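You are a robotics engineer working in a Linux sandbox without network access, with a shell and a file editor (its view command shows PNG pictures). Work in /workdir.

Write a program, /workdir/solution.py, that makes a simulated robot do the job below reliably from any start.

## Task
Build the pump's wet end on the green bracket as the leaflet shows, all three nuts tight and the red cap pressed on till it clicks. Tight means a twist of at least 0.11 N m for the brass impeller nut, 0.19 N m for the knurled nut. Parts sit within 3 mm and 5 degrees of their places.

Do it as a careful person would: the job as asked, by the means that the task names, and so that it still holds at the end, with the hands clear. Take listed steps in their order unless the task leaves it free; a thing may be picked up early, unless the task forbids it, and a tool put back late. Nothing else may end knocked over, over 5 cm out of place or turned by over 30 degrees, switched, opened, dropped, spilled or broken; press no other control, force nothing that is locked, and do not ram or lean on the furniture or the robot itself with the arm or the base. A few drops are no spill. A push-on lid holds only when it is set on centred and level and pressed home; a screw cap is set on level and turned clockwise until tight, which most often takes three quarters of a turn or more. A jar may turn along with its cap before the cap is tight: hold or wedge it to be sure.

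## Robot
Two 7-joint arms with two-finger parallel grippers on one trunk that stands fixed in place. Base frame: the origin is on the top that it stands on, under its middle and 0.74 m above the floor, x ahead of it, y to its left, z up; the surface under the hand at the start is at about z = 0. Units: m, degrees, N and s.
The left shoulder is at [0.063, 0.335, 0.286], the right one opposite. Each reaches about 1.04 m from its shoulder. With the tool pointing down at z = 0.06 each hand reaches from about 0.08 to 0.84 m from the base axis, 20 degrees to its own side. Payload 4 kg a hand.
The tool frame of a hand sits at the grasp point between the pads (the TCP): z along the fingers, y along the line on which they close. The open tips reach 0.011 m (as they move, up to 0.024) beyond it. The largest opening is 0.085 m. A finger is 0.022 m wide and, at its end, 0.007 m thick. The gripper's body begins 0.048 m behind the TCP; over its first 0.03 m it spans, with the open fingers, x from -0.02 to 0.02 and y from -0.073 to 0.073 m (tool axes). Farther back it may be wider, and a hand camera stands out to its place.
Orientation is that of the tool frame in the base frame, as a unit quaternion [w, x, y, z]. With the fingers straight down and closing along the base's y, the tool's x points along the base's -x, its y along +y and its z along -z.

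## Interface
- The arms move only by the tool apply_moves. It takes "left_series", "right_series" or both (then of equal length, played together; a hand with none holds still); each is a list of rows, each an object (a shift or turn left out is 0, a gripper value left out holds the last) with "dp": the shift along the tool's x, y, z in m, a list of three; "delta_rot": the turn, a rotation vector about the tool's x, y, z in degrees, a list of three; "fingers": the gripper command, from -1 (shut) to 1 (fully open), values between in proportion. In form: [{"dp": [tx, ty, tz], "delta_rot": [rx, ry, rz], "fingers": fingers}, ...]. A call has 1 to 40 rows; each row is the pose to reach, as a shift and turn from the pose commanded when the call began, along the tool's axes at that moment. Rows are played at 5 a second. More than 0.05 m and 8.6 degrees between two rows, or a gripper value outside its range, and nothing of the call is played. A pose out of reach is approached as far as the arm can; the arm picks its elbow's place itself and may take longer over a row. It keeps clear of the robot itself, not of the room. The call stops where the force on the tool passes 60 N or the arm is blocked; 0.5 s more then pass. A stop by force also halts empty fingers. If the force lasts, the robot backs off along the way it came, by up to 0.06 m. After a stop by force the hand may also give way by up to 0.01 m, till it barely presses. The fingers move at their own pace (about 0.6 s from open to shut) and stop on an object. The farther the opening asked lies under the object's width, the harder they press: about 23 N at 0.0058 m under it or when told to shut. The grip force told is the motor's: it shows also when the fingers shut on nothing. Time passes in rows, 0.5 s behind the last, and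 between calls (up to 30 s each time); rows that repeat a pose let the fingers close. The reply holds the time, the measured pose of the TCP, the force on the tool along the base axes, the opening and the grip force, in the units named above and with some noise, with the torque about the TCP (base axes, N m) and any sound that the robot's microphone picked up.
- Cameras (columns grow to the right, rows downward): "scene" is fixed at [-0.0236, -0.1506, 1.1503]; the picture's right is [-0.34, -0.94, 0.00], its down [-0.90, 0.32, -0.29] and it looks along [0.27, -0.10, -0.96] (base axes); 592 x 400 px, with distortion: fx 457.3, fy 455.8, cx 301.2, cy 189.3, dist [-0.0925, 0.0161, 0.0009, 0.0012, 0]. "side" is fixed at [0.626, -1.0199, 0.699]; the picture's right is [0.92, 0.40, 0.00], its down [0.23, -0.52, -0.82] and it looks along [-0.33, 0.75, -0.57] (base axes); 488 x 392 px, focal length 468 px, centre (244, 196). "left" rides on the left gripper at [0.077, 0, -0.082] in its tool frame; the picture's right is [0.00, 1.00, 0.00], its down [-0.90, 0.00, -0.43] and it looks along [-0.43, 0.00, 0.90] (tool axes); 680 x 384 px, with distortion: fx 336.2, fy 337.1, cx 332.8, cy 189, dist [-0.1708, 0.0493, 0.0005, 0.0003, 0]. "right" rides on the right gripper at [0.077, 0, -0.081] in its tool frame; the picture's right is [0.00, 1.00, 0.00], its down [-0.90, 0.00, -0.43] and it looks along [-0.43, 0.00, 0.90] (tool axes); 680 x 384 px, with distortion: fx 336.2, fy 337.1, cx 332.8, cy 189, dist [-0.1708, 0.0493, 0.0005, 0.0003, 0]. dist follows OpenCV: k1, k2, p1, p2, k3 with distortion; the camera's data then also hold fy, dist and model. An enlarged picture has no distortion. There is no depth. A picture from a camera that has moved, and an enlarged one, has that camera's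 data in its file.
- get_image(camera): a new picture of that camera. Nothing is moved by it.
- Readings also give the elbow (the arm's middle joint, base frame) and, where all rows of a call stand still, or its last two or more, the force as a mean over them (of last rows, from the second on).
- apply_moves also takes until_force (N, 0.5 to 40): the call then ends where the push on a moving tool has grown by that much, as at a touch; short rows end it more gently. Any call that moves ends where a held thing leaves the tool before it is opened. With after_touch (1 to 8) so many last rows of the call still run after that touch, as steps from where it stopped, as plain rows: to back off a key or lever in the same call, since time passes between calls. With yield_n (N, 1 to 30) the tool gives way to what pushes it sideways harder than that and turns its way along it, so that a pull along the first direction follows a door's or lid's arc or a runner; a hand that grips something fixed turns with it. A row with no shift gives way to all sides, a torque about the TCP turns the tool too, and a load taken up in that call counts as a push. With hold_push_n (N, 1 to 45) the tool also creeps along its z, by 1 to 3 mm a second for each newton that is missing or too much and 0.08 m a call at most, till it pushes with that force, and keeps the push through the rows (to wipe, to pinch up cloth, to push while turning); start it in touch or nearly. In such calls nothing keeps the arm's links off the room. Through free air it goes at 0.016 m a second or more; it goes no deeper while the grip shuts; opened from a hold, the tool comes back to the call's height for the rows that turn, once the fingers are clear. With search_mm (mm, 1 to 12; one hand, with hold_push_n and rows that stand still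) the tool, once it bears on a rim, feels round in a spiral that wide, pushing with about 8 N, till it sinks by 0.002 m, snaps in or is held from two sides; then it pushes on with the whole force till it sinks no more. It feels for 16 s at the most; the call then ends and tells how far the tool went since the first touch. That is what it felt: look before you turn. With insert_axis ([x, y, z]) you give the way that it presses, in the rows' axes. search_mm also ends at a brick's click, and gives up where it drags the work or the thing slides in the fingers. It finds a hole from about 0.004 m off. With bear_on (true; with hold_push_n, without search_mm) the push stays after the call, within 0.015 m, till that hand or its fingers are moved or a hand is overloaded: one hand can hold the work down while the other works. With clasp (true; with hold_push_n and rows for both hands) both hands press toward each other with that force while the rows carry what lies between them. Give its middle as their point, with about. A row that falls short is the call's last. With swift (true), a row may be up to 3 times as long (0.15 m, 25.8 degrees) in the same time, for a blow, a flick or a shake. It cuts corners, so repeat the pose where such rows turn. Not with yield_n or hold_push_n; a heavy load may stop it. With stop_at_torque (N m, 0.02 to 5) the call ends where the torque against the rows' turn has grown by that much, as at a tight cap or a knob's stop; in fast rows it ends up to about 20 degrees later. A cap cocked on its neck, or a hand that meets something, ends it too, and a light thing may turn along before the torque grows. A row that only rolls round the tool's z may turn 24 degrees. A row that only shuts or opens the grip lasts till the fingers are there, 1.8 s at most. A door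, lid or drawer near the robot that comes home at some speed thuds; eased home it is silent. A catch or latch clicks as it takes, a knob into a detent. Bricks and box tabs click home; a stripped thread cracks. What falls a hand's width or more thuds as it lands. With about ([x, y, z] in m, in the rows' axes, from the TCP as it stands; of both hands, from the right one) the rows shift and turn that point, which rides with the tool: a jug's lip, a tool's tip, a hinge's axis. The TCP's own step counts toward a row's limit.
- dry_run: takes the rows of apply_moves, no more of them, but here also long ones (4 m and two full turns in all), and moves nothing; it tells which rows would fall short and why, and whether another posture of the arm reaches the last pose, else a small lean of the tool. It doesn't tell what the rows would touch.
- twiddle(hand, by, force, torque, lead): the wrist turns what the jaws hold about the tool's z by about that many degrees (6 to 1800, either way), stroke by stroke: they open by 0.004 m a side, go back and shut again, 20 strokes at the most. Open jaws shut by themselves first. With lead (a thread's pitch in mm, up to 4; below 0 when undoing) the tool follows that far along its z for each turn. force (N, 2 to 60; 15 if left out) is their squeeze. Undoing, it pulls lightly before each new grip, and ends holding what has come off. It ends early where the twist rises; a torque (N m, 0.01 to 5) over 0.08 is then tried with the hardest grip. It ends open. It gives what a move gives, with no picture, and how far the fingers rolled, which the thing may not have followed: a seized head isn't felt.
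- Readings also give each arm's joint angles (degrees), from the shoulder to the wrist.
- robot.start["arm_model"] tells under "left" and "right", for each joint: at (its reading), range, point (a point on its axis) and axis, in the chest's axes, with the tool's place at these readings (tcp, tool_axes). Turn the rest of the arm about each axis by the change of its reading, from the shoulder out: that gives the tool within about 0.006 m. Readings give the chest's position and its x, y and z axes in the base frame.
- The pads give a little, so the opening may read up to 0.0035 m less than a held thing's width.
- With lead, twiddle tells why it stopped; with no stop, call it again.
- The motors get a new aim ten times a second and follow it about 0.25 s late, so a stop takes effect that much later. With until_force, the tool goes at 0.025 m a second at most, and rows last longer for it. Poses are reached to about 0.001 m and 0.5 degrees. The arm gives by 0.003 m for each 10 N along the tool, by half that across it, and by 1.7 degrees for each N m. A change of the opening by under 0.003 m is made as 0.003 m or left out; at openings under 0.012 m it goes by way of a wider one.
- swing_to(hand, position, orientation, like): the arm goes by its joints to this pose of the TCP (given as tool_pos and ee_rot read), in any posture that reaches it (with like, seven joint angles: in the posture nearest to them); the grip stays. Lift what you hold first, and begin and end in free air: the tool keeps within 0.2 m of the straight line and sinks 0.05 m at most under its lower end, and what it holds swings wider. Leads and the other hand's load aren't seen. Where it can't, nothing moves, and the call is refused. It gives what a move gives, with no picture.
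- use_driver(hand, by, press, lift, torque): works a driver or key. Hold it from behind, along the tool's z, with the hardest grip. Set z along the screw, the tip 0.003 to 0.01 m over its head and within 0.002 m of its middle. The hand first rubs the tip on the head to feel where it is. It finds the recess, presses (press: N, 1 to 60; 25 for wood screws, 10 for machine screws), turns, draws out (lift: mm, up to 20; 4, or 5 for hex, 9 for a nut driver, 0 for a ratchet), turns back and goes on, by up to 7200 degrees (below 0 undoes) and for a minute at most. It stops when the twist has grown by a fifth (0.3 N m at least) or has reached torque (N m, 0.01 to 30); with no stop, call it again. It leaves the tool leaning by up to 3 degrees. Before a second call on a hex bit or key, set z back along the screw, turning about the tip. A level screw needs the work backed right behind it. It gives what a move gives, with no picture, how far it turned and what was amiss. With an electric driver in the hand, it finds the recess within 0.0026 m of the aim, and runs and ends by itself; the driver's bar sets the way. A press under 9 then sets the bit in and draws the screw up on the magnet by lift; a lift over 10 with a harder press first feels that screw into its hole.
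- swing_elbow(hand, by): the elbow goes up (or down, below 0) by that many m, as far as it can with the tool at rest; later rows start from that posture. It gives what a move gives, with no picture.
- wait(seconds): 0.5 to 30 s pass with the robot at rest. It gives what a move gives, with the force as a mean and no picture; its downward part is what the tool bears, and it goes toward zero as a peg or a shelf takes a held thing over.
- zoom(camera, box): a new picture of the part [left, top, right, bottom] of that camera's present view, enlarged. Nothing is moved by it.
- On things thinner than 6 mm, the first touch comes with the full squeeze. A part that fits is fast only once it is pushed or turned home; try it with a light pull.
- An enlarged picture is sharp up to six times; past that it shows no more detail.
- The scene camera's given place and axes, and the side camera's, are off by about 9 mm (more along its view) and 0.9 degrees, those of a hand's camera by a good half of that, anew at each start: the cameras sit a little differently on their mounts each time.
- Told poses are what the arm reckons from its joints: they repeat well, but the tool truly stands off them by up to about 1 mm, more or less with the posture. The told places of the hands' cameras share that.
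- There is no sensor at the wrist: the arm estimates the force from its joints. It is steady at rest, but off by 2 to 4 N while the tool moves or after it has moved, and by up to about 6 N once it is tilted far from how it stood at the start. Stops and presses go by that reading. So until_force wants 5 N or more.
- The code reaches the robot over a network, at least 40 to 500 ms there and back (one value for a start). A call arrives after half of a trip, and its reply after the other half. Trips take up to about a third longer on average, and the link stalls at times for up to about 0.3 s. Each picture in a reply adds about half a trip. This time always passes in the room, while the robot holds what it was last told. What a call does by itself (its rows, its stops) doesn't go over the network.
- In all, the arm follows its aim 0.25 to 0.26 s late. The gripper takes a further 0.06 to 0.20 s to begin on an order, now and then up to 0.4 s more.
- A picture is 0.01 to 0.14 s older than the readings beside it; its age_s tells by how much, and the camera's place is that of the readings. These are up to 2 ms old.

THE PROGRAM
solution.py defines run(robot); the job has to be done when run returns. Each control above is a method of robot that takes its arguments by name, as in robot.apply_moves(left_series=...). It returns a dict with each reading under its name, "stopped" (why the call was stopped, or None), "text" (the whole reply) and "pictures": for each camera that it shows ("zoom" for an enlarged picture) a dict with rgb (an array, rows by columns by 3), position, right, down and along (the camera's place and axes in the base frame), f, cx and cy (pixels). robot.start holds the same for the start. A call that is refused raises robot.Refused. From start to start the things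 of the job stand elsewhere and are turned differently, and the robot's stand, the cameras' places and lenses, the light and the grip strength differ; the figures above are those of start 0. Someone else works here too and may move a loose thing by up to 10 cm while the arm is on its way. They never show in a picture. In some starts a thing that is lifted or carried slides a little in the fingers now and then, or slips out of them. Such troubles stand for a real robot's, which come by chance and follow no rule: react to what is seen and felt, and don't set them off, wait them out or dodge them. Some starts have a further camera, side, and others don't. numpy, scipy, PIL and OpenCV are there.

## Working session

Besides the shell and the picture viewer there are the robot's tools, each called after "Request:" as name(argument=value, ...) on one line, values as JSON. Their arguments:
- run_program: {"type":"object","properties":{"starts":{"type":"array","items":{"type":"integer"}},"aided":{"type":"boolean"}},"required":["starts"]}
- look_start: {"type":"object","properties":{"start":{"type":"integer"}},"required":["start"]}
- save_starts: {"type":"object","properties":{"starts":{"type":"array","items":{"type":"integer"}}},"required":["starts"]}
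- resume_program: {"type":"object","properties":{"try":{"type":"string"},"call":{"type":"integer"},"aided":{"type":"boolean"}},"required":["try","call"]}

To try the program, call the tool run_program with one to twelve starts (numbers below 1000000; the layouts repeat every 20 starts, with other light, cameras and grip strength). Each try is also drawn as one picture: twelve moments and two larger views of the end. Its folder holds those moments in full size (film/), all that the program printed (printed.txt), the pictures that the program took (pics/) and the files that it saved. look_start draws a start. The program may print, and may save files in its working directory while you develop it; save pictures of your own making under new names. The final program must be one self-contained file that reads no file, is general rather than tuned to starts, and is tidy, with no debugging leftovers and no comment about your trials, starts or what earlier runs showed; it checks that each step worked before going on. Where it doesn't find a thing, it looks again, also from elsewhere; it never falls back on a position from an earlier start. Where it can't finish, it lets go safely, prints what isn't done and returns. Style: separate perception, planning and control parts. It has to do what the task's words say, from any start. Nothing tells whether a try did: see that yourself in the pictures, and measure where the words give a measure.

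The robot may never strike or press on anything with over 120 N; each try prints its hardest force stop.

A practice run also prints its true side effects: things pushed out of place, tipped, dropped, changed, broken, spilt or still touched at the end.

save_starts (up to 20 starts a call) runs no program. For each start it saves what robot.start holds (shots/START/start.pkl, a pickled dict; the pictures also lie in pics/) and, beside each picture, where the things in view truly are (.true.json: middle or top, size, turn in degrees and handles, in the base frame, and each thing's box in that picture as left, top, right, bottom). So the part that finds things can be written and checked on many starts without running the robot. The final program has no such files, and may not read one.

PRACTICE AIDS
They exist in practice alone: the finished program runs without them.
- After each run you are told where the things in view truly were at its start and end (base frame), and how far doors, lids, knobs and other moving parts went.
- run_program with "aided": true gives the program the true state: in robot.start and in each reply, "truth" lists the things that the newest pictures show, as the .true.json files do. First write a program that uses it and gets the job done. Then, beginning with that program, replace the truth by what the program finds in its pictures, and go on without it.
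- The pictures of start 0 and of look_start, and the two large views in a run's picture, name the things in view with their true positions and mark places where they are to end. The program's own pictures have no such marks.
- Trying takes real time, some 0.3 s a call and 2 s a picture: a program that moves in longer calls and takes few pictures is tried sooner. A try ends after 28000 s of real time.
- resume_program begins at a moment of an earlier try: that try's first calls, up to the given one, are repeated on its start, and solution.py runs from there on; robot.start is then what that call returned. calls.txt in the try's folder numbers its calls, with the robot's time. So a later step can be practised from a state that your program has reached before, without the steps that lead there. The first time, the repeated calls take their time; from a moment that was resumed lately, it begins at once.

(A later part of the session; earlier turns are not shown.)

```bash
cd /workdir && cat src/g_crew.py
```

```text
# ======================================================================================
# Control: getting about, and looking round the bench
# ======================================================================================

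MOST_TWIST = 55
# The yaws and leans from which a hand looks at the bracket.
ROUND_THE_BRACKET = ((180, 15), (115, -10), (245, -10), (180, -25), (140, 10), (220, 10), (90, 0), (270, 0))


class Crew:
    """The two hands. One of them works while the other waits out of the way."""

    def __init__(self, robot):
        self.link = Link(robot)
        self.hands = {side: Hand(self.link, side) for side in SIDES}
        self.arms = {side: hand.arm for side, hand in self.hands.items()}
        self.room = Room(self.arms.values())
        self.active = None

    def other(self, hand):
        return next(other for other in self.hands.values() if other is not hand)

    def go(self, hand, goal, rest=0):
        route = plan_route(hand.arm, self.room, hand.aim, goal, hand.body, hand.held)
        stopped = hand.follow(route, rest) if route else "there is no clear way"
        if stopped:
            raise Trouble(stopped)

    def try_to_go(self, hand, goal, beyond=()):
        """Goes to the goal, and comes to rest there, if the robot can get there and to the poses beyond it."""
        route = plan_route(hand.arm, self.room, hand.aim, goal, hand.body if hand.held else hand_points(85), hand.held)
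        if not route or not hand.can_follow(route + list(beyond)):
            return False
        stopped = hand.follow(route, rest=4)
        if stopped:
            raise Trouble(stopped)
        return True

    def swing(self, hand, goal):
        """Takes a hand to a pose high over everything: by its joints, else by a detour, else in its present posture."""
        if not hand.swing(goal):
            took_detour = any(hand.swing(pose) for pose in plan_detours(hand.arm, self.room, hand.aim, goal))
            if not (took_detour and hand.swing(goal)):
                self.go(hand, goal)

    def go_home(self, hand, most_twist=MOST_TWIST):
        """Takes a hand high over the bench, and there brings its elbow up again if it has wandered."""
        home = plan_home(hand.arm, self.room, hand.arm.polar(hand.aim)[3])
        self.go(hand, home)
        if hand.twist > most_twist:
            self.swing(hand, home)

    def park(self, hand):
        self.go_home(hand)
        self.swing(hand, hand.arm.parking)
        self.active = None

    def park_both(self):
        """Gives each arm its place to wait and takes it there, the one that is in the other's way first."""
        waiting = sorted(self.hands.values(), key=lambda hand: length(hand.pose.p - self.room.bracket.p))
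        for hand in waiting:
            hand.arm.parking = plan_parking(hand.arm, self.room, self.other(hand).arm)
        for _ in range(6):
            hand = waiting.pop(0)
            hand.arm.neighbour = self.other(hand).skeleton
            try:
                self.park(hand)
            except Trouble:
                waiting.append(hand)
            if not waiting:
                for hand in self.hands.values():
                    hand.arm.neighbour = self.other(hand).skeleton
                return
        raise Trouble("the arms cannot get out of each other's way")

    def engage(self, hand):
        """Makes this the working hand, with its elbow well up."""
        if self.active is not hand:
            if self.active:
                self.park(self.active)
            hand.arm.neighbour = self.other(hand).skeleton
            self.swing(hand, plan_home(hand.arm, self.room))
            self.active = hand
        elif hand.twist > MOST_TWIST and not hand.held:
            self.go_home(hand)

    def travel(self, hand, goal, rest=0):
        self.engage(hand)
        self.go(hand, goal, rest)

    def turn_eye(self, hand, point, yaw, lean, distance):
        """Turns the hand's camera on a point, from about the side that is asked. Returns whether that could be done."""
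        self.engage(hand)
        poses = plan_eyes(hand.arm, self.room, hand.mount, point, yaw, lean, distance)
        return any(self.try_to_go(hand, pose) for pose in islice(poses, 8))


class Scout:
    """Finds out where things are, and enters them in the room."""

    def __init__(self, crew):
        self.crew, self.room, self.hands = crew, crew.room, list(crew.hands.values())
        pictures = crew.link.readings["pictures"]
        self.fixed_cameras = {name: Lens(picture) for name, picture in pictures.items() if name not in SIDES}

    def fixed_view(self, camera, box=None):
        if box:
            picture = self.crew.link.call("zoom", camera=camera, box=box)["pictures"]["zoom"]
        else:
            picture = self.crew.link.call("get_image", camera=camera)["pictures"][camera]
        return View(picture, told_camera(picture))

    def wide_views(self):
        return [self.fixed_view(camera) for camera in self.fixed_cameras] + [hand.look() for hand in self.hands]

    def enlarged_views(self):
        return [self.fixed_view(camera, box)
                for camera, lens in self.fixed_cameras.items() for box in tile_boxes(lens.size)]

    def map_bench(self):
        """Finds the bracket and the leaflet, and takes the arms out of the way."""
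        self.room.bracket, views = self.seek_bracket()
        self.place_leaflet(views, self.room.bracket.nudged([0, 300, 0, 0, 0, 0]))
        self.crew.park_both()

    def seek_bracket(self):
        """Returns the bracket's pose and the views taken. Till it is found, the hands only draw back and turn."""
        for turn_by in (0, 0, 45, -45, 90, -90, None):
            views = self.wide_views()
            bracket = find_bracket(views[-2:]) or find_bracket(self.enlarged_views())
            if bracket:
                return bracket, views
            for hand in self.hands if turn_by is not None else ():
                now = hand.arm.polar(hand.aim)
                drawn_back = np.r_[min(now[0], 0.3), now[1], HOME_HEIGHT, now[3:]]
                turned = np.r_[drawn_back[:3], 180 + turn_by, 0] if now[0] < 0.31 else drawn_back
                hand.follow(sweep(hand.arm, [now, drawn_back, turned]), rest=3)
        raise Trouble("the bracket is nowhere to be seen")

    def place_leaflet(self, views, near):
        leaflet, _ = fit_leaflet(views, near, 0.15, np.arange(-9, 10, 3))
        self.room.leaflet, _ = fit_leaflet(views, leaflet, 0.02, np.arange(-3, 4))

    def bracket_shape(self, bracket):
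        return BRACKET.shape.among([(thing.kind.shape, bracket.inverse() @ thing.pose) for thing in self.room.built])

    def calibrate(self, hand):
        """Looks at the bracket from several sides, to learn how the hand's camera sits and where the bracket is."""
        if hand.bracket:
            return
        near, sightings, span = self.room.bracket, [], 0.04
        hand.opening = WIDEST
        for yaw, lean in ROUND_THE_BRACKET:
            if not self.crew.turn_eye(hand, near.out([0, 0, 0.06]), yaw, lean, 0.29):
                continue
            low, high = (-0.07 - span, -0.05 - span, 0), (0.07 + span, 0.05 + span, SHAFT_TOP)
            view = hand.look(near.out(box_points(low, high)))
            seen = fit_bracket_closely(view, self.bracket_shape(near), near, span)
            if seen.score > 0.45:
                sightings.append((view.camera, view.camera.inverse() @ seen.pose))
                near, span = Pose.upright(seen.pose.p * [1, 1, 0], seen.pose.yaw), 0.02
            answers = [solve_mount(chosen, near) for chosen in combinations(sightings, 4)]
            mount_error, bracket, miss = min(answers, key=lambda answer: answer[2], default=(None, None, np.inf))
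            if miss < 0.5 * MM:
                first = not any(other.bracket for other in self.hands)
                hand.mount_error, hand.bracket, self.room.bracket = mount_error, bracket, bracket
                if first:
                    self.check_leaflet(hand)
                return
        raise Trouble(f"the {hand.side} camera's views of the bracket do not agree")

    def check_leaflet(self, hand):
        """Looks at the leaflet with a camera that is known to be true."""
        leaflet = self.room.leaflet
        yaw = (leaflet.yaw + 90 - heading(leaflet.p - hand.arm.shoulder)) % 360
        if self.crew.turn_eye(hand, leaflet.out([0, -0.07, 0.04]), np.clip(yaw, 110, 250), 0, 0.45):
            self.place_leaflet([hand.look()], leaflet)

    def mask(self, view):
        """Marks what hides the bench in a view. While a fallen part is missing, the plate's top counts as bench."""
        profile = (LEAFLET_FOOT * 1.06, -LEAFLET_FOOT, LEAFLET_FOOT + LEAFLET_RISE * [1, 1, 1.03])
        corners = [point + [sign * 0.51 * LEAFLET_SIZE[0], 0, 0] for sign in (1, -1) for point in profile]
        view.cover(self.room.leaflet.out(np.vstack([np.linspace(a, b, 12) for a, b in product(corners, corners)])))
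        for box in PLATE_RIMS if self.misses_any(self.room.upset) else [PLATE]:
            view.cover(self.room.bracket.out(box_points(box[0] * [1, 1, 0] - MM, box[1] + MM)))
        view.cover(box_points(*STAND_PLATE, 0.02))
        for thing in [Thing(BRACKET, self.room.bracket)] + self.room.built:
            for drum in thing.kind.drums:
                view.cover(thing.pose.out(drum))
        for x, y, radius, top in self.room.robot:
            view.cover(np.vstack([ring_points(radius, z, 8) for z in np.linspace(0, top, 12)]) + [x, y, 0])
        return view

    def missing(self, kind):
        """How many parts of a kind are neither built in nor known to be on the bench."""
        return self.room.unbuilt(kind) - len(self.room.known(kind))

    def misses_any(self, kinds):
        return any(self.missing(kind) > 0 for kind in kinds)

    def identify(self, hand, guesses):
        """Takes an enlarged look at a place; returns the part that stands there, or None."""
        largest = max(guesses, key=lambda guess: guess.kind.radius)
        span = 12 * MM if any(guess.kind in self.room.upset for guess in guesses) else 4 * MM
        return recognise(self.mask(hand.look_at(largest, span + 4 * MM)), guesses, span, self.room.possible())

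    def scan(self, hand, views):
        """Enters the parts that these views of the hand's camera show."""
        guesses = []
        for top, kind in product([TopView(self.mask(view)) for view in views], filter(self.room.unbuilt, PARTS)):
            guesses += top.candidates(kind, 0.28 if kind.faint else 0.45)
            if kind in self.room.upset and self.missing(kind) > 0:
                guesses += top.lumps(kind)
        guesses = [replace(guess, pose=self.room.resting_pose(guess.pose, views[0].camera.p)) for guess in guesses]
        guesses.sort(key=lambda guess: -guess.score)
        for sign, known in self.room.cartons.items():
            self.room.cartons[sign] = free_of_cartons(views, self.room.leaflet, sign, known)
        while guesses:
            place = guesses[0].pose.p
            here = [guess for guess in guesses if length(guess.pose.p - place) < 12 * MM]
            guesses = [guess for guess in guesses if guess not in here]
            on_free_bench = self.room.gaps(place[None] + UP * 0.005, self.room.robot)[0] > -0.02
            is_new = all(length(thing.pose.p - place) > min(thing.kind.radius, 0.022) + 0.008
                         for thing in self.room.known())
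            thing = self.identify(hand, here) if on_free_bench and is_new else None
            if thing:
                self.enter(thing)

    def enter(self, thing):
        """Adds a part to the room. If that makes one too many stand upright, the nearest has been moved there."""
        distance = lambda other: length(other.pose.p - thing.pose.p)
        self.room.loose = [other for other in self.room.loose if other.is_sure or distance(other) > 0.02]
        thing.doubted = len(self.room.misses_at(thing)) >= 2
        others = [other for other in self.room.known(thing.kind) if other.kind is thing.kind]
        if thing.is_sure and len(others) >= self.room.unbuilt(thing.kind) > 0:
            self.room.loose.remove(min(others, key=distance))
        self.room.loose.append(thing)

    def survey(self, kinds, around, height, looks):
        """Looks over the bench, outward from a place, until no part of these kinds is missing."""
        cells = self.room.free_cells()
        worth = np.exp(-np.linalg.norm(cells - around * [1, 1, 0], axis=1) / 0.15)
        for _ in range(looks):
            if not self.misses_any(kinds):
                return
            hands = sorted(self.hands, key=lambda hand: hand is not self.crew.active)
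            hand, pose = plan_lookout(hands, self.room, cells, worth, height)
            if hand is None:
                return
            self.calibrate(hand)
            hand.opening = WIDEST
            self.crew.engage(hand)
            eye = (pose @ hand.mount).p
            near = np.linalg.norm((cells - eye)[:, :2], axis=1) < eye[2]
            worth[near] *= 0.7
            if self.crew.try_to_go(hand, pose):
                views = [hand.zoom(box) for box in tile_boxes(hand.lens.size)]
                self.scan(hand, views)
                patches = cells[:, None] + ring_points(0.025, 0.01, 6)
                shown = np.any([view.shows(view.pixels(patches)).all(1) for view in views], axis=0)
                worth[near & shown & self.room.in_sight(eye, cells)] *= 0.02

    def search_round_bracket(self, kind):
        """Looks for a part on and beside the bracket's plate, where it may be hidden from all sides but one."""
        hand, bracket = self.crew.active, self.room.bracket
        for yaw, lean in ROUND_THE_BRACKET[:4]:
            if self.missing(kind) > 0 and self.crew.turn_eye(hand, bracket.p, yaw, lean, 0.35):
                self.scan(hand, [hand.look(bracket.out(box_points(*PLATE * 1.4)))])
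```

```bash
cd /workdir && cat src/f_hands.py
```

```text
# ======================================================================================
# Control: the hands
# ======================================================================================

ELBOW_FROM_WALL = 0.115  # the least distance of an elbow's middle


class Trouble(Exception):
    """A step did not work out."""


class Link:
    """The line to the robot, with its latest readings and the sounds that it has heard."""

    def __init__(self, robot):
        self.robot, self.readings, self.sounds = robot, robot.start, ""

    def call(self, name, **arguments):
        try:
            reply = getattr(self.robot, name)(**arguments)
        except self.robot.Refused as refusal:
            raise Trouble(f"the robot refused {name}: {refusal}") from refusal
        if "left_tool_pos" in reply:
            self.readings = reply
        self.sounds += str(reply.get("heard") or "")
        return reply

    def has_heard(self, *sounds):
        return any(sound in self.sounds for sound in sounds)


class Hand:
    """One arm with its gripper and its camera."""

    def __init__(self, link, side):
        self.link, self.side, self.arm = link, side, Arm(link.readings, side)
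        picture = link.readings["pictures"][side]
        self.lens = Lens(picture)
        self.told_mount = self.pose.inverse() @ told_camera(picture)
        self.mount_error = Pose()
        self.bracket = None        # where this hand finds the bracket
        self.aim = self.pose       # the pose last commanded
        self.opening = WIDEST      # the opening last commanded
        self.held = None           # a Thing, its pose in the tool frame
        self.grip = 0.0            # the opening at which it was taken

    def reading(self, name):
        return self.link.readings[f"{self.side}_{name}"]

    @property
    def pose(self):
        w, x, y, z = self.reading("ee_rot")
        return Pose(self.reading("tool_pos"), Rotation.from_quat([x, y, z, w]).as_matrix())

    @property
    def width(self):
        return self.reading("grip_width")

    @property
    def angles(self):
        return np.array(self.reading("joint angles"))

    @property
    def twist(self):
        """How far the elbow has wandered round from its place on top."""
        return abs(self.angles[2])

    @property
    def winding(self):
        """How far the tool is rolled from the middle of the wrist's range."""
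        roll = self.arm.sense * self.angles[6]
        return roll + wrap(self.arm.polar(self.aim)[3] - 180 - roll)

    @property
    def skeleton(self):
        return self.arm.skeleton(np.array(self.reading("elbow")), self.pose)

    @property
    def mount(self):
        return self.told_mount @ self.mount_error

    @property
    def body(self):
        """Points of the hand and of what it holds, in the tool frame."""
        if self.held:
            return np.vstack([hand_points(round(self.grip / MM)), self.held.pose.out(self.held.kind.hull)])
        return hand_points(round(max(self.opening, self.width) / MM))

    @property
    def load(self):
        """The pose of what it holds."""
        return self.pose @ self.held.pose

    def rows(self, poses):
        steps = [self.aim.inverse() @ pose for pose in poses]
        fingers = float(np.clip(2 * self.opening / WIDEST - 1, -1, 1))
        rows = [{"dp": step.p.tolist(), "delta_rot": rotvec_of(step.R).tolist(), "fingers": fingers} for step in steps]
        return {f"{self.side}_series": rows}

    def safe_rows(self, poses, least_gap):
        """How many of the poses may go into one call: few that take the elbow near the wall, none too near."""
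        gaps = self.arm.wall_gap(np.array(list(self.arm.elbow_path(self.angles, poses))))
        clear, far = (int(np.cumprod(gaps > least).sum()) for least in (least_gap, least_gap + 0.08))
        return min(clear, far + 4)

    def follow(self, poses, rest=0, **options):
        """Moves through the poses and rests for so many rows. Returns why it was stopped, or None."""
        poses, stopped, lifts = list(poses) + [poses[-1]] * rest, None, 0
        least_gap = min(ELBOW_FROM_WALL, self.arm.wall_gap(np.array(self.reading("elbow"))) - 8 * MM)
        while poses and not stopped:
            batch = list(takewhile(lambda pose: length(rotvec_of(self.aim.R.T @ pose.R)) < 165, poses[:40]))
            count = len(batch) if options else self.safe_rows(batch, least_gap)
            if not count:
                lifts += 1
                self.link.call("swing_elbow", hand=self.side, by=0.3)
                stopped = "the elbow would meet the wall" if lifts > 12 else None
                continue
            stopped = self.link.call("apply_moves", **self.rows(poses[:count]), **options)["stopped"]
            self.aim, poses = poses[count - 1], poses[count:]
            if any("out of reach" in name for name in self.link.readings):
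                stopped = stopped or "the arm fell short"
        if stopped or "hold_push_n" in options:
            self.aim = self.pose
        if self.held and (self.width < self.grip / 2 or "left the tool" in str(stopped)):
            name, self.held = self.held.kind.name, None
            raise Trouble(f"the {name} left the fingers")
        return stopped

    def move(self, goal, rest=0):
        """A straight move through free air."""
        stopped = self.follow(straight(self.aim, goal), rest)
        if stopped:
            raise Trouble(stopped)

    def feel(self, goal, force, step=0.01):
        """A slow straight move that ends at a touch, with the aim on its line. Returns the touch's height, or None."""
        start, way = self.aim, goal.p - self.aim.p
        if not self.follow(straight(start, goal, step), rest=1, until_force=force):
            return None
        height = self.pose.p[2]
        self.follow([self.aim])
        self.aim = between(start, goal, (self.pose.p - start.p) @ way / max(way @ way, MM ** 2))
        return height

    def lower(self, goal, force, deep_enough, step=0.01):
        """Feels its way down toward the goal. Returns False if it is stopped twice at one height over deep_enough."""
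        last = np.inf
        for _ in range(4):
            height = self.feel(goal, force, step)
            if height is None or height < deep_enough:
                if height and self.pose.p[2] > height + 0.7 * MM:
                    self.move(self.aim.at_height(height + 0.3 * MM))
                return True
            if abs(height - last) < MM:
                break
            last = height
            self.move(goal.at_height(last + 3 * MM), rest=1)
        return False

    def descend(self, goal, within):
        """Feels its way down to a goal to which the way ought to be free."""
        if not self.lower(goal, 8, goal.p[2] + within):
            raise Trouble("the hand met something")

    def feel_about(self):
        """Bears down on what it touches and feels round in a small spiral for the way in."""
        self.follow([self.aim], rest=2, hold_push_n=9, search_mm=2, insert_axis=(-UP @ self.aim.R).tolist())

    def settle(self, goal, within=0.35 * MM):
        """Goes to a pose and takes out what the arm misses it by, unless it bears on something.

        Short steps stick, so each new try takes a run-up.
        """
        self.move(goal, rest=2)
        for attempt in range(7):
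            miss, askew = self.pose.p - goal.p, length(rotvec_of(goal.R.T @ self.pose.R)) > 0.7
            is_there = length(miss[:2]) < within and abs(miss[2]) < MM and not askew
            if is_there or length(self.reading("force")) > 13:
                return
            self.aim = Pose(goal.p + miss * (1 if length(miss) > MM else 0.5), self.pose.R if askew else goal.R)
            self.follow([goal.shifted(direction(140 * attempt) * 2.5 * MM + UP * MM), goal], rest=2)

    def set_opening(self, opening):
        self.opening = opening
        self.follow([self.aim], rest=1)

    def let_go(self):
        self.held = None
        self.set_opening(min(WIDEST, self.grip + 9 * MM))

    def swing(self, goal):
        """Goes by the joints to a pose, with the elbow up. Returns False if the robot finds no way there."""
        x, y, z, w = Rotation.from_matrix(goal.R).as_quat()
        try:
            stopped = self.link.call("swing_to", hand=self.side, position=goal.p.tolist(), orientation=[w, x, y, z],
                                     like=self.arm.posture(goal).tolist())["stopped"]
        except Trouble:
            return False
        self.aim = self.pose if stopped else goal
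        if stopped:
            raise Trouble(stopped)
        return True

    def can_follow(self, poses):
        """Whether the robot finds these poses in reach and clear of itself."""
        poses = poses[::-1][::len(poses) // 40 + 1][::-1]
        return "fall short" not in self.link.call("dry_run", **self.rows(poses))["text"]

    def roll(self, by):
        now = self.arm.polar(self.aim)
        stopped = self.follow(sweep(self.arm, [now, now + [0, 0, 0, by, 0]]), rest=1)
        if stopped:
            raise Trouble(stopped)

    def unwind(self):
        """Rolls back by a flat or two if the wrist is near the end of its range."""
        if abs(self.winding) > 145 or abs(self.angles[6]) > 150:
            self.roll(-120 * np.sign(self.winding))

    def twiddle(self, by, pitch, torque):
        """Turns the nut between the open fingers. Returns whether the twist rose to the torque.

        The hand first goes back by whole flats, so that its strokes keep to the middle of the wrist's range.
        """
        flats = round((np.sign(by) * min(abs(by), 180) / 2 - self.winding) / 60)
        if flats:
            self.roll(60 * flats)
        reply = self.link.call("twiddle", hand=self.side, by=float(by), force=15, torque=torque, lead=pitch)
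        stopped = reply["stopped"]
        self.aim, self.opening = Pose.tool(self.pose.p, self.pose.yaw), self.width
        if stopped and "twist" not in stopped:
            raise Trouble(stopped)
        self.unwind()
        return bool(stopped)

    def view_of(self, picture):
        """A picture of this hand's camera, with the fingers marked as hiding what lies behind them."""
        camera = told_camera(picture) @ self.mount_error
        view = View(picture, camera, camera @ self.mount.inverse())
        for low, high in finger_boxes(self.width):
            view.cover(view.tool.out(box_points(np.minimum(low, high) - MM, np.maximum(low, high) + MM)))
        return view

    def look(self, points=None):
        """A view of everything ahead, or an enlarged one of these points."""
        if points is None:
            return self.view_of(self.link.call("get_image", camera=self.side)["pictures"][self.side])
        pixels = self.lens.pixels((self.pose @ self.mount).into(points))
        return self.zoom(zoom_box(pixels, self.lens.size))

    def look_at(self, thing, margin=5 * MM):
        low, high = np.array([[-1, -1, 0], [1, 1, 0]]) * thing.kind.radius + [[0, 0, 0], [0, 0, thing.kind.height]]
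        return self.look(thing.pose.out(box_points(low - margin, high + margin)))

    def zoom(self, box):
        return self.view_of(self.link.call("zoom", camera=self.side, box=box)["pictures"]["zoom"])
```

```bash
cd /workdir && cat src/h_job.py
```

```text
# ======================================================================================
# Control: fetching the parts
# ======================================================================================

class Picker:
    """Takes parts from the bench."""

    def __init__(self, crew, scout):
        self.crew, self.scout, self.room = crew, scout, crew.room

    def fetch(self, kind):
        """Returns a hand that holds such a part as it is to be fitted; till then, it is set down and taken anew."""
        if self.scout.missing(kind) > 0:
            self.search(kind)
        things = self.likely(kind) or [thing for thing in self.room.loose if thing.kind.part is kind]
        for _ in range(4):
            if self.pick_up(things).suits:
                return self.crew.active
            things = [self.set_down(self.crew.active)]
        raise Trouble("it cannot be taken as it has to be fitted")

    def likely(self, kind):
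        """The parts of a kind that are worth a try."""
        undoubted = [thing for thing in self.room.loose if thing.kind.part is kind and not thing.doubted]
        return self.room.known(kind) or undoubted

    def search(self, kind):
        """Looks for a part round the working hand and the bracket; failing that, takes stock of the whole bench."""
        self.room.upset.add(kind)
        self.scout.survey([kind], self.crew.active.pose.p, 0.3, 3)
        self.scout.search_round_bracket(kind)
        if not self.likely(kind):
            self.crew.go_home(self.crew.active)
            for thing in self.room.loose:
                thing.score = 0.0
            self.scout.survey(PARTS, self.room.bracket.p, 0.34, 14)

    def forget(self, things):
        self.room.loose = [other for other in self.room.loose
                           if all(length(other.pose.p - thing.pose.p) > 0.012 for thing in things)]

    def approach(self, things):
        """Brings a hand, the working one if it can, over one of the things, for the best grasp that can be made."""
        costs = {grasp: grasp.cost for thing in things for grasp in plan_grasps(self.crew.arms, self.room, thing)}
        for _ in range(min(len(costs), 50)):
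            idle = {side for side, hand in self.crew.hands.items() if hand is not self.crew.active}
            grasp = min(costs, key=lambda grasp: costs[grasp] + 12 * (grasp.side in idle))
            costs = {other: cost + other.likeness(grasp) for other, cost in costs.items() if other is not grasp}
            hand = self.crew.hands[grasp.side]
            self.scout.calibrate(hand)
            self.crew.engage(hand)
            hand.opening = grasp.opening
            if self.crew.try_to_go(hand, grasp.hover, [grasp.pose]):
                return hand, grasp
        self.forget(things)
        self.room.misses += [Grasp(thing, "", 0, 0) for thing in things] * 2
        raise Trouble("none is to be seen within reach")

    def spot(self, hand, grasp):
        """Looks what stands under the hovering hand. Returns the grasp, set right by what is seen."""
        thing = grasp.thing
        view = hand.look_at(thing, 10 * MM)
        seen = recognise(view, [thing], 8 * MM, self.room.possible()) or make_out(view, thing)
        self.forget([thing])
        if seen:
            self.scout.enter(seen)
        if not (seen and seen.rests_like(thing)):
            raise Trouble("it is no longer as it was")
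        return grasp.adjusted(seen)

    def spot_closely(self, hand, grasp):
        """Looks once more at an upright part that the fingers have come near to."""
        thing = grasp.thing
        if thing.kind in PARTS:
            seen = fit_standing([hand.look_at(thing)], thing.kind, thing.pose)
            if seen.score < 0.55 * min(thing.score, 0.7):
                self.forget([thing])
                raise Trouble("it is no longer as it was")
            thing.pose = seen.pose
        return grasp.adjusted(thing)

    def pick_up(self, things):
        hand, grasp = self.approach(things)
        try:
            grasp = self.take(hand, self.spot(hand, grasp))
        except Trouble:
            self.room.misses.append(grasp)
            raise
        self.room.misses = [miss for miss in self.room.misses if miss not in self.room.misses_at(grasp.thing)]
        on_the_work = grasp.thing.pose.p[2] > 2 * PLATE_TOP
        hand.move(grasp.pose.shifted(UP * max(HOVER, on_the_work * (SHAFT_TOP + 0.015 - grasp.thing.pose.p[2]))))
        return grasp

    def take(self, hand, grasp):
        """Goes down from over a part and shuts the fingers on it."""
        thing, kind = grasp.thing, grasp.thing.kind
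        self.scout.scan(hand, [hand.look()])
        if self.room.clearance(grasp.pose.out(hand.body), thing) < -MM:
            raise Trouble("something stands in the way")
        over = grasp.pose.shifted(UP * (kind.height - kind.grip_level + 0.006))
        hand.descend(over, 2 * MM)
        hand.settle(over, within=0.7 * MM)
        grasp = self.spot_closely(hand, grasp)
        hand.descend(grasp.pose, MM)
        hand.move(hand.aim, rest=1)
        self.spot_closely(hand, grasp)
        hand.set_opening(0)
        self.forget([thing])
        if not grasp.has_caught(hand.width):
            hand.set_opening(grasp.opening)
            raise Trouble("the fingers missed it")
        hand.held, hand.grip = Thing(kind.part, hand.pose.inverse() @ thing.pose @ kind.attitude), hand.width
        hand.held.pose.p[1] -= hand.held.pose.out(UP * kind.part.height / 2)[1]
        return grasp

    def set_down(self, hand):
        """Leaves the held part in a free place, upright if the hand can lean that far."""
        leans = [lean for _, lean in plan_righting(hand.held.pose)]
        if leans[0] > 25:
            self.crew.go_home(hand, 25)
        plan = partial(plan_set_downs, self.crew.arms, hand.side, self.room, hand.held, hand.body)
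        goals = (goal for spare, lean in product((50, 1000), leans) for goal in islice(plan(lean, spare), 25))
        goal = next((goal for goal in goals if self.crew.try_to_go(hand, goal.shifted(UP * 0.02), [goal])), None)
        if goal is None:
            raise Trouble("there is no free place to set it down")
        hand.lower(goal.shifted(-UP * 2 * MM), 6, goal.p[2] + 2 * MM, step=0.005)
        thing = at_rest(hand.held.kind, hand.load)
        hand.let_go()
        self.room.loose.append(thing)
        hand.move(hand.aim.shifted(UP * HOVER))
        return thing


# ======================================================================================
# Control: fitting the parts
# ======================================================================================

OVER_THE_WORK = 0.18        # the height of a hand that looks at the work
SIDES_OF_VIEW = (0, -35, 35, -70)  # turns of that hand; bright steel looks different from each side
LOWEST_TURNING_TIPS = 0.128  # lower than this, fingers that turn a knurled nut would meet the cover's inlet


def is_seated(seen, step):
    return bool(seen) and seen.pose.p[2] < step.seat.p[2] + 2.8 * MM


class Fitter:
    """Puts parts on the bracket and makes them fast."""

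    def __init__(self, crew, scout):
        self.crew, self.scout, self.room = crew, scout, crew.room
        self.offers = dict.fromkeys(STEPS, 0)  # how often each step's part has been held over its seat

    def check_load(self, hand):
        """Looks how the part lies in the fingers."""
        seen = fit_held(hand.look_at(Thing(hand.held.kind, hand.load), 8 * MM), hand.held)
        if seen.score < (0.25 if seen.kind.faint else 0.35):
            raise Trouble("it does not lie in the fingers as it should")
        hand.held = seen
        if hand.load.tilt > (4 if seen.kind in NUTS else 9):
            raise Trouble("it lies askew in the fingers")

    def line_up(self, hand, step):
        """Holds the part just over its shaft or stud. Returns its seat, as measured from there, and the tool's yaw."""
        seat = hand.bracket @ step.seat
        yaw = plan_fitting_yaw(hand.arm, hand.held, seat, hand.bracket)
        if step.kind in NUTS:
            yaw += SIDES_OF_VIEW[self.offers[step] % len(SIDES_OF_VIEW)]
        self.crew.travel(hand, tool_over(hand.held, seat.at_height(step.entry + 0.015), yaw), rest=4)
        self.offers[step] += 1
        self.check_load(hand)
        view = hand.look(hand.bracket.out(box_points((-0.07, -0.05, 0), (0.07, 0.05, SHAFT_TOP))))
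        view.cover(hand.load.out(step.kind.hull))
        seat = refit_bracket(view, self.scout.bracket_shape(hand.bracket), hand.bracket) @ step.seat
        hand.settle(tool_over(hand.held, seat.at_height(step.entry + 0.004), yaw))
        return seat, yaw

    def put_on(self, hand, step):
        """Lowers the held part onto its shaft or stud and leaves it there."""
        for _ in range(3):
            seat, yaw = self.line_up(hand, step)
            way = self.start_nut if step.pitch else self.nest if step.kind in CASINGS else self.slide_on
            if way(hand, step, seat, yaw):
                return
            hand.move(hand.aim.shifted(UP * (step.entry + 0.015 - hand.load.p[2])))
        raise Trouble("it does not go down")

    def slide_on(self, hand, step, seat, yaw):
        """Lowers the part as far as the shaft lets the hand go, and lets it go there. Returns whether it went down."""
        goal = tool_over(hand.held, seat.shifted(-UP * 1.5 * MM), yaw)
        goal = goal.at_height(max(goal.p[2], SHAFT_TOP - PALM_BEHIND_TCP + 1.5 * MM))
        over_the_tip = tool_over(hand.held, seat.at_height(step.entry - MM), yaw)
        deep_enough = over_the_tip.p[2] if step.kind is CAP else goal.p[2] + 3.5 * MM
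        if not hand.lower(goal, 10, deep_enough):
            hand.feel_about()
            if not hand.lower(hand.pose.at_height(goal.p[2]), 10, deep_enough):
                return False
        hand.let_go()
        return True

    def nest(self, hand, step, seat, yaw):
        """Sets a casing over its spigot and lets it go there. Returns whether it went down."""
        seated = tool_over(hand.held, seat, yaw)
        over = seated.shifted(UP * 6 * MM)
        if not hand.lower(over, 10, over.p[2] + MM):
            return False
        hand.settle(over)
        deep_enough = seated.p[2] + 1.3 * MM
        if not hand.lower(seated.shifted(-UP * 2 * MM), 8, deep_enough, step=0.004):
            hand.feel_about()
            if hand.pose.p[2] > deep_enough:
                return False
        hand.let_go()
        return True

    def start_nut(self, hand, step, seat, yaw):
        """Presses the nut on its thread and gives it half a turn. Returns whether it went onto the thread."""
        deep_enough = tool_over(hand.held, seat.at_height(step.entry - step.lead_in), yaw).p[2]
        if not hand.lower(tool_over(hand.held, seat, yaw), 7, deep_enough, step=0.004):
            hand.feel_about()
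            if hand.pose.p[2] > deep_enough + step.lead_in / 2:
                return False
        axis = Pose(hand.aim.out(hand.held.pose.p))
        half_turn = [axis.nudged([0, 0, 0, 0, 0, -by]) @ axis.inverse() @ hand.aim for by in range(8, 161, 8)]
        hand.follow(half_turn, hold_push_n=5)
        if hand.pose.p[2] > deep_enough:
            return False
        hand.let_go()
        return True

    def rise(self, hand):
        hand.move(hand.aim.at_height(max(OVER_THE_WORK, hand.aim.p[2] + 0.02)), rest=4)

    def go_over(self, hand, step, turned=0):
        """Brings the empty hand to where it looks down on a seat."""
        seat = hand.bracket @ step.seat
        nothing = Thing(step.kind, Pose.tool([0, 0, 0], 0).inverse())
        yaw = plan_fitting_yaw(hand.arm, nothing, seat, hand.bracket) + turned
        hand.opening = min(WIDEST, step.kind.grip_width + 12 * MM)
        self.crew.travel(hand, Pose.tool(seat.at_height(max(OVER_THE_WORK, seat.p[2] + 0.06)).p, yaw), rest=4)

    def look_for(self, hand, step):
        """The part on or over its seat, looked for from several sides; or None."""
        self.rise(hand)
        for turned in SIDES_OF_VIEW:
            self.go_over(hand, step, turned)
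            seen = self.examine(hand, step)
            if seen:
                return seen
        return None

    def find(self, hand, step):
        return self.examine(hand, step) or self.look_for(hand, step)

    def examine(self, hand, step):
        """The part as it is seen on or over its seat, or None."""
        seat = hand.bracket @ step.seat
        others = [thing for thing in self.room.built
                  if length(thing.pose.p - seat.p) > MM or thing.kind is not step.kind]
        view = hand.look_at(Thing(step.kind, seat), 0.012)
        seen = fit_seated(view, step.kind, seat, others)
        return seen if is_borne_out(view, seen, 0.16) else None

    def free_rim(self, hand, step):
        """Sees to it that an impeller does not lean with its rim on the casing under it, where it would jam the nut.

        The casing is shifted toward the rim's high side; if it lies too deep for that, the impeller the other way.
        """
        under = STEPS[STEPS.index(step) - 1]
        shifted, sense = (step, 1) if under.kind.lean else (under, -1)
        for _ in range(3):
            impeller = self.find(hand, step)
            if not is_seated(impeller, step) or impeller.pose.tilt < 0.9:
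                return
            way = sense * direction(heading(impeller.pose.R[:, 2]))
            self.go_over(hand, shifted)
            grasp = Grasp(Thing(shifted.kind, hand.bracket @ shifted.seat), hand.side, hand.aim.yaw, 0)
            hand.descend(grasp.pose, 2 * MM)
            hand.set_opening(0)
            for by in (2 * MM, 0.4 * MM):
                hand.move(grasp.pose.shifted(way * by), rest=2)
            hand.set_opening(grasp.opening)
            self.rise(hand)

    def reach_for_nut(self, hand, step):
        """Sets the open fingers round a nut that is on its thread. Returns how far it stands over its seat."""
        hand.move(hand.aim, rest=2)
        nut = self.find(hand, step)
        if nut is None:
            raise Trouble("it is not on its thread")
        seat = hand.bracket @ step.seat
        gap = nut.pose.p[2] - seat.p[2]
        yaw = hand.pose.yaw + (wrap(nut.pose.yaw - hand.pose.yaw, 60) if step.kind.flats else 0)
        goal = Grasp(Thing(step.kind, seat.at_height(nut.pose.p[2])), hand.side, yaw, 0).pose
        if step.kind is KNURLED_NUT:
            lowest = LOWEST_TURNING_TIPS + tip_reach(step.kind.grip_width) + np.clip(gap, 0, 2.5 * MM)
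            goal = goal.at_height(max(goal.p[2], lowest))
        if hand.pose.p[2] > goal.p[2] + 4 * MM:
            hand.move(goal.at_height(hand.aim.p[2]))
            hand.descend(goal, 2 * MM)
        hand.settle(goal, within=0.6 * MM)
        return gap

    def run_down(self, hand, step):
        """Turns a nut of the cover down till it nearly bears; any farther, and alone, it would tip the cover."""
        for _ in range(6):
            by = 360 * (self.reach_for_nut(hand, step) - 0.6 * MM) / (step.pitch * MM)
            if by < 90 or hand.twiddle(min(by, 900), step.pitch, 1.15 * step.torque) or by <= 900:
                return
        raise Trouble("it does not run down")

    def tighten(self, hand, step):
        """Turns a nut till it twice withstands more twist than it has to."""
        for _ in range(7):
            by = 360 * self.reach_for_nut(hand, step) / (step.pitch * MM)
            if hand.twiddle(np.clip(by + 360, 360, 900), step.pitch, 1.15 * step.torque):
                if any(hand.twiddle(60, step.pitch, factor * step.torque) for factor in (1.7, 1.15)):
                    return
        raise Trouble("it does not get tight")

    def clamp_cover(self):
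        """Tightens the cover's nuts. If one gets tight too high up, the other has tipped the cover and is eased off."""
        hand = self.crew.active
        for step, other in (COVER_NUTS[::-1], COVER_NUTS):
            self.go_over(hand, step)
            self.tighten(hand, step)
            self.rise(hand)
            nut = self.find(hand, step)
            if nut and nut.pose.p[2] > step.seat.p[2] + 2 * MM:
                self.go_over(hand, other)
                self.reach_for_nut(hand, other)
                hand.twiddle(-400, -other.pitch, 5 * other.torque)
                raise Trouble("the cover is not level")

    def press_home(self, hand, step):
        """Presses the cap down with the nearly shut fingers, till it clicks."""
        seat = hand.bracket @ step.seat
        over = Pose.tool(seat.at_height(step.entry + CAP.height + 0.006 + tip_reach(0)).p, hand.pose.yaw)
        hand.move(over)
        hand.set_opening(0.016)
        for _ in range(3):
            hand.feel(over.shifted(-UP * 0.036), 38, step=0.002)
            hand.follow(straight(hand.aim, over))
            if hand.link.has_heard("snap", "click"):
                hand.set_opening(WIDEST)
                return
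        raise Trouble("it does not click")


# ======================================================================================
# Control: the job
# ======================================================================================

ATTEMPTS = 30  # at one step
REPEATS = 7    # of one and the same trouble at one step


class Job:
    """Goes through the steps of the leaflet."""

    def __init__(self, robot):
        self.crew = Crew(robot)
        self.scout, self.room = Scout(self.crew), self.crew.room
        self.picker, self.fitter = Picker(self.crew, self.scout), Fitter(self.crew, self.scout)

    def persist(self, name, action):
        """Tries an action till it works, getting clear after each failure."""
        troubles = []
        while len(troubles) < ATTEMPTS and all(troubles.count(trouble) < REPEATS for trouble in troubles):
            try:
                return action()
            except Trouble as trouble:
                print(f"Trouble with the {name}: {trouble}.")
                troubles.append(str(trouble))
                self.get_clear()
        raise Trouble(f"the {name} could not be managed")

    def get_clear(self):
        """Lifts the working hand away from what it was at, and sets down what it holds."""
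        hand = self.crew.active
        if hand:
            with suppress(Trouble):
                if not hand.held and hand.opening < 0.02:
                    hand.set_opening(0.03)
                way = straight(hand.aim, hand.aim.at_height(max(hand.aim.p[2] + 0.02, 0.2)), 0.025)
                way = takewhile(lambda pose: box_gaps(pose.out(hand.body), *STAND_PLATE).min() > 0, way)
                hand.follow([hand.aim, *way])
                if hand.aim.p[2] > 0.19 and abs(hand.angles[6]) > 170:
                    hand.unwind()
                if hand.held:
                    self.picker.set_down(hand)

    def prepare(self):
        self.scout.map_bench()
        self.persist("survey", lambda: self.scout.survey(PARTS, self.room.bracket.p, HOME_HEIGHT, 8))

    def do(self, step):
        self.persist(step.kind.name, partial(self.fit, step))
        if step is COVER_NUTS[-1]:
            self.persist("knurled nuts", self.fitter.clamp_cover)

    def fit(self, step):
        """Gets a part onto its seat, unless an earlier attempt has left it there, and makes it fast."""
        fitter = self.fitter
        if self.crew.active and self.crew.active.held:
            self.picker.set_down(self.crew.active)
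        if not (fitter.offers[step] and self.scout.missing(step.kind) > 0 and self.is_in_place(step)):
            hand = self.picker.fetch(step.kind)
            self.crew.link.sounds = ""
            fitter.put_on(hand, step)
        hand = self.crew.active
        if step.kind is CAP:
            fitter.press_home(hand, step)
        elif step.kind is BRASS_NUT:
            fitter.tighten(hand, step)
        elif step.kind is KNURLED_NUT:
            fitter.run_down(hand, step)
        fitter.rise(hand)
        if step.kind is IMPELLER:
            fitter.free_rim(hand, step)
        if step.kind is not KNURLED_NUT and not is_seated(fitter.find(hand, step), step):
            raise Trouble("it is not to be seen on its seat")
        self.room.built.append(Thing(step.kind, hand.bracket @ step.seat))

    def is_in_place(self, step):
        """Whether the part is on its seat or ready to be driven there. One that has stuck counts as loose again."""
        seen = self.fitter.look_for(self.crew.active, step)
        if seen and not (step.pitch or step.kind is CAP or is_seated(seen, step)):
            self.room.loose.append(replace(seen, pose=Pose.upright(seen.pose.p, seen.pose.yaw)))
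            return False
        return bool(seen)

    def stand_clear(self):
        self.get_clear()
        if self.crew.active:
            with suppress(Trouble):
                self.crew.go_home(self.crew.active)


def run(robot):
    job, left = Job(robot), list(STEPS)
    try:
        job.prepare()
        while left:
            job.do(left[0])
            left.pop(0)
    except Trouble as trouble:
        print(f"Stopping: {trouble}.")
    job.stand_clear()
    print("Not done: " + ", ".join(step.kind.name for step in left) + "." if left else "The wet end is built.")
```

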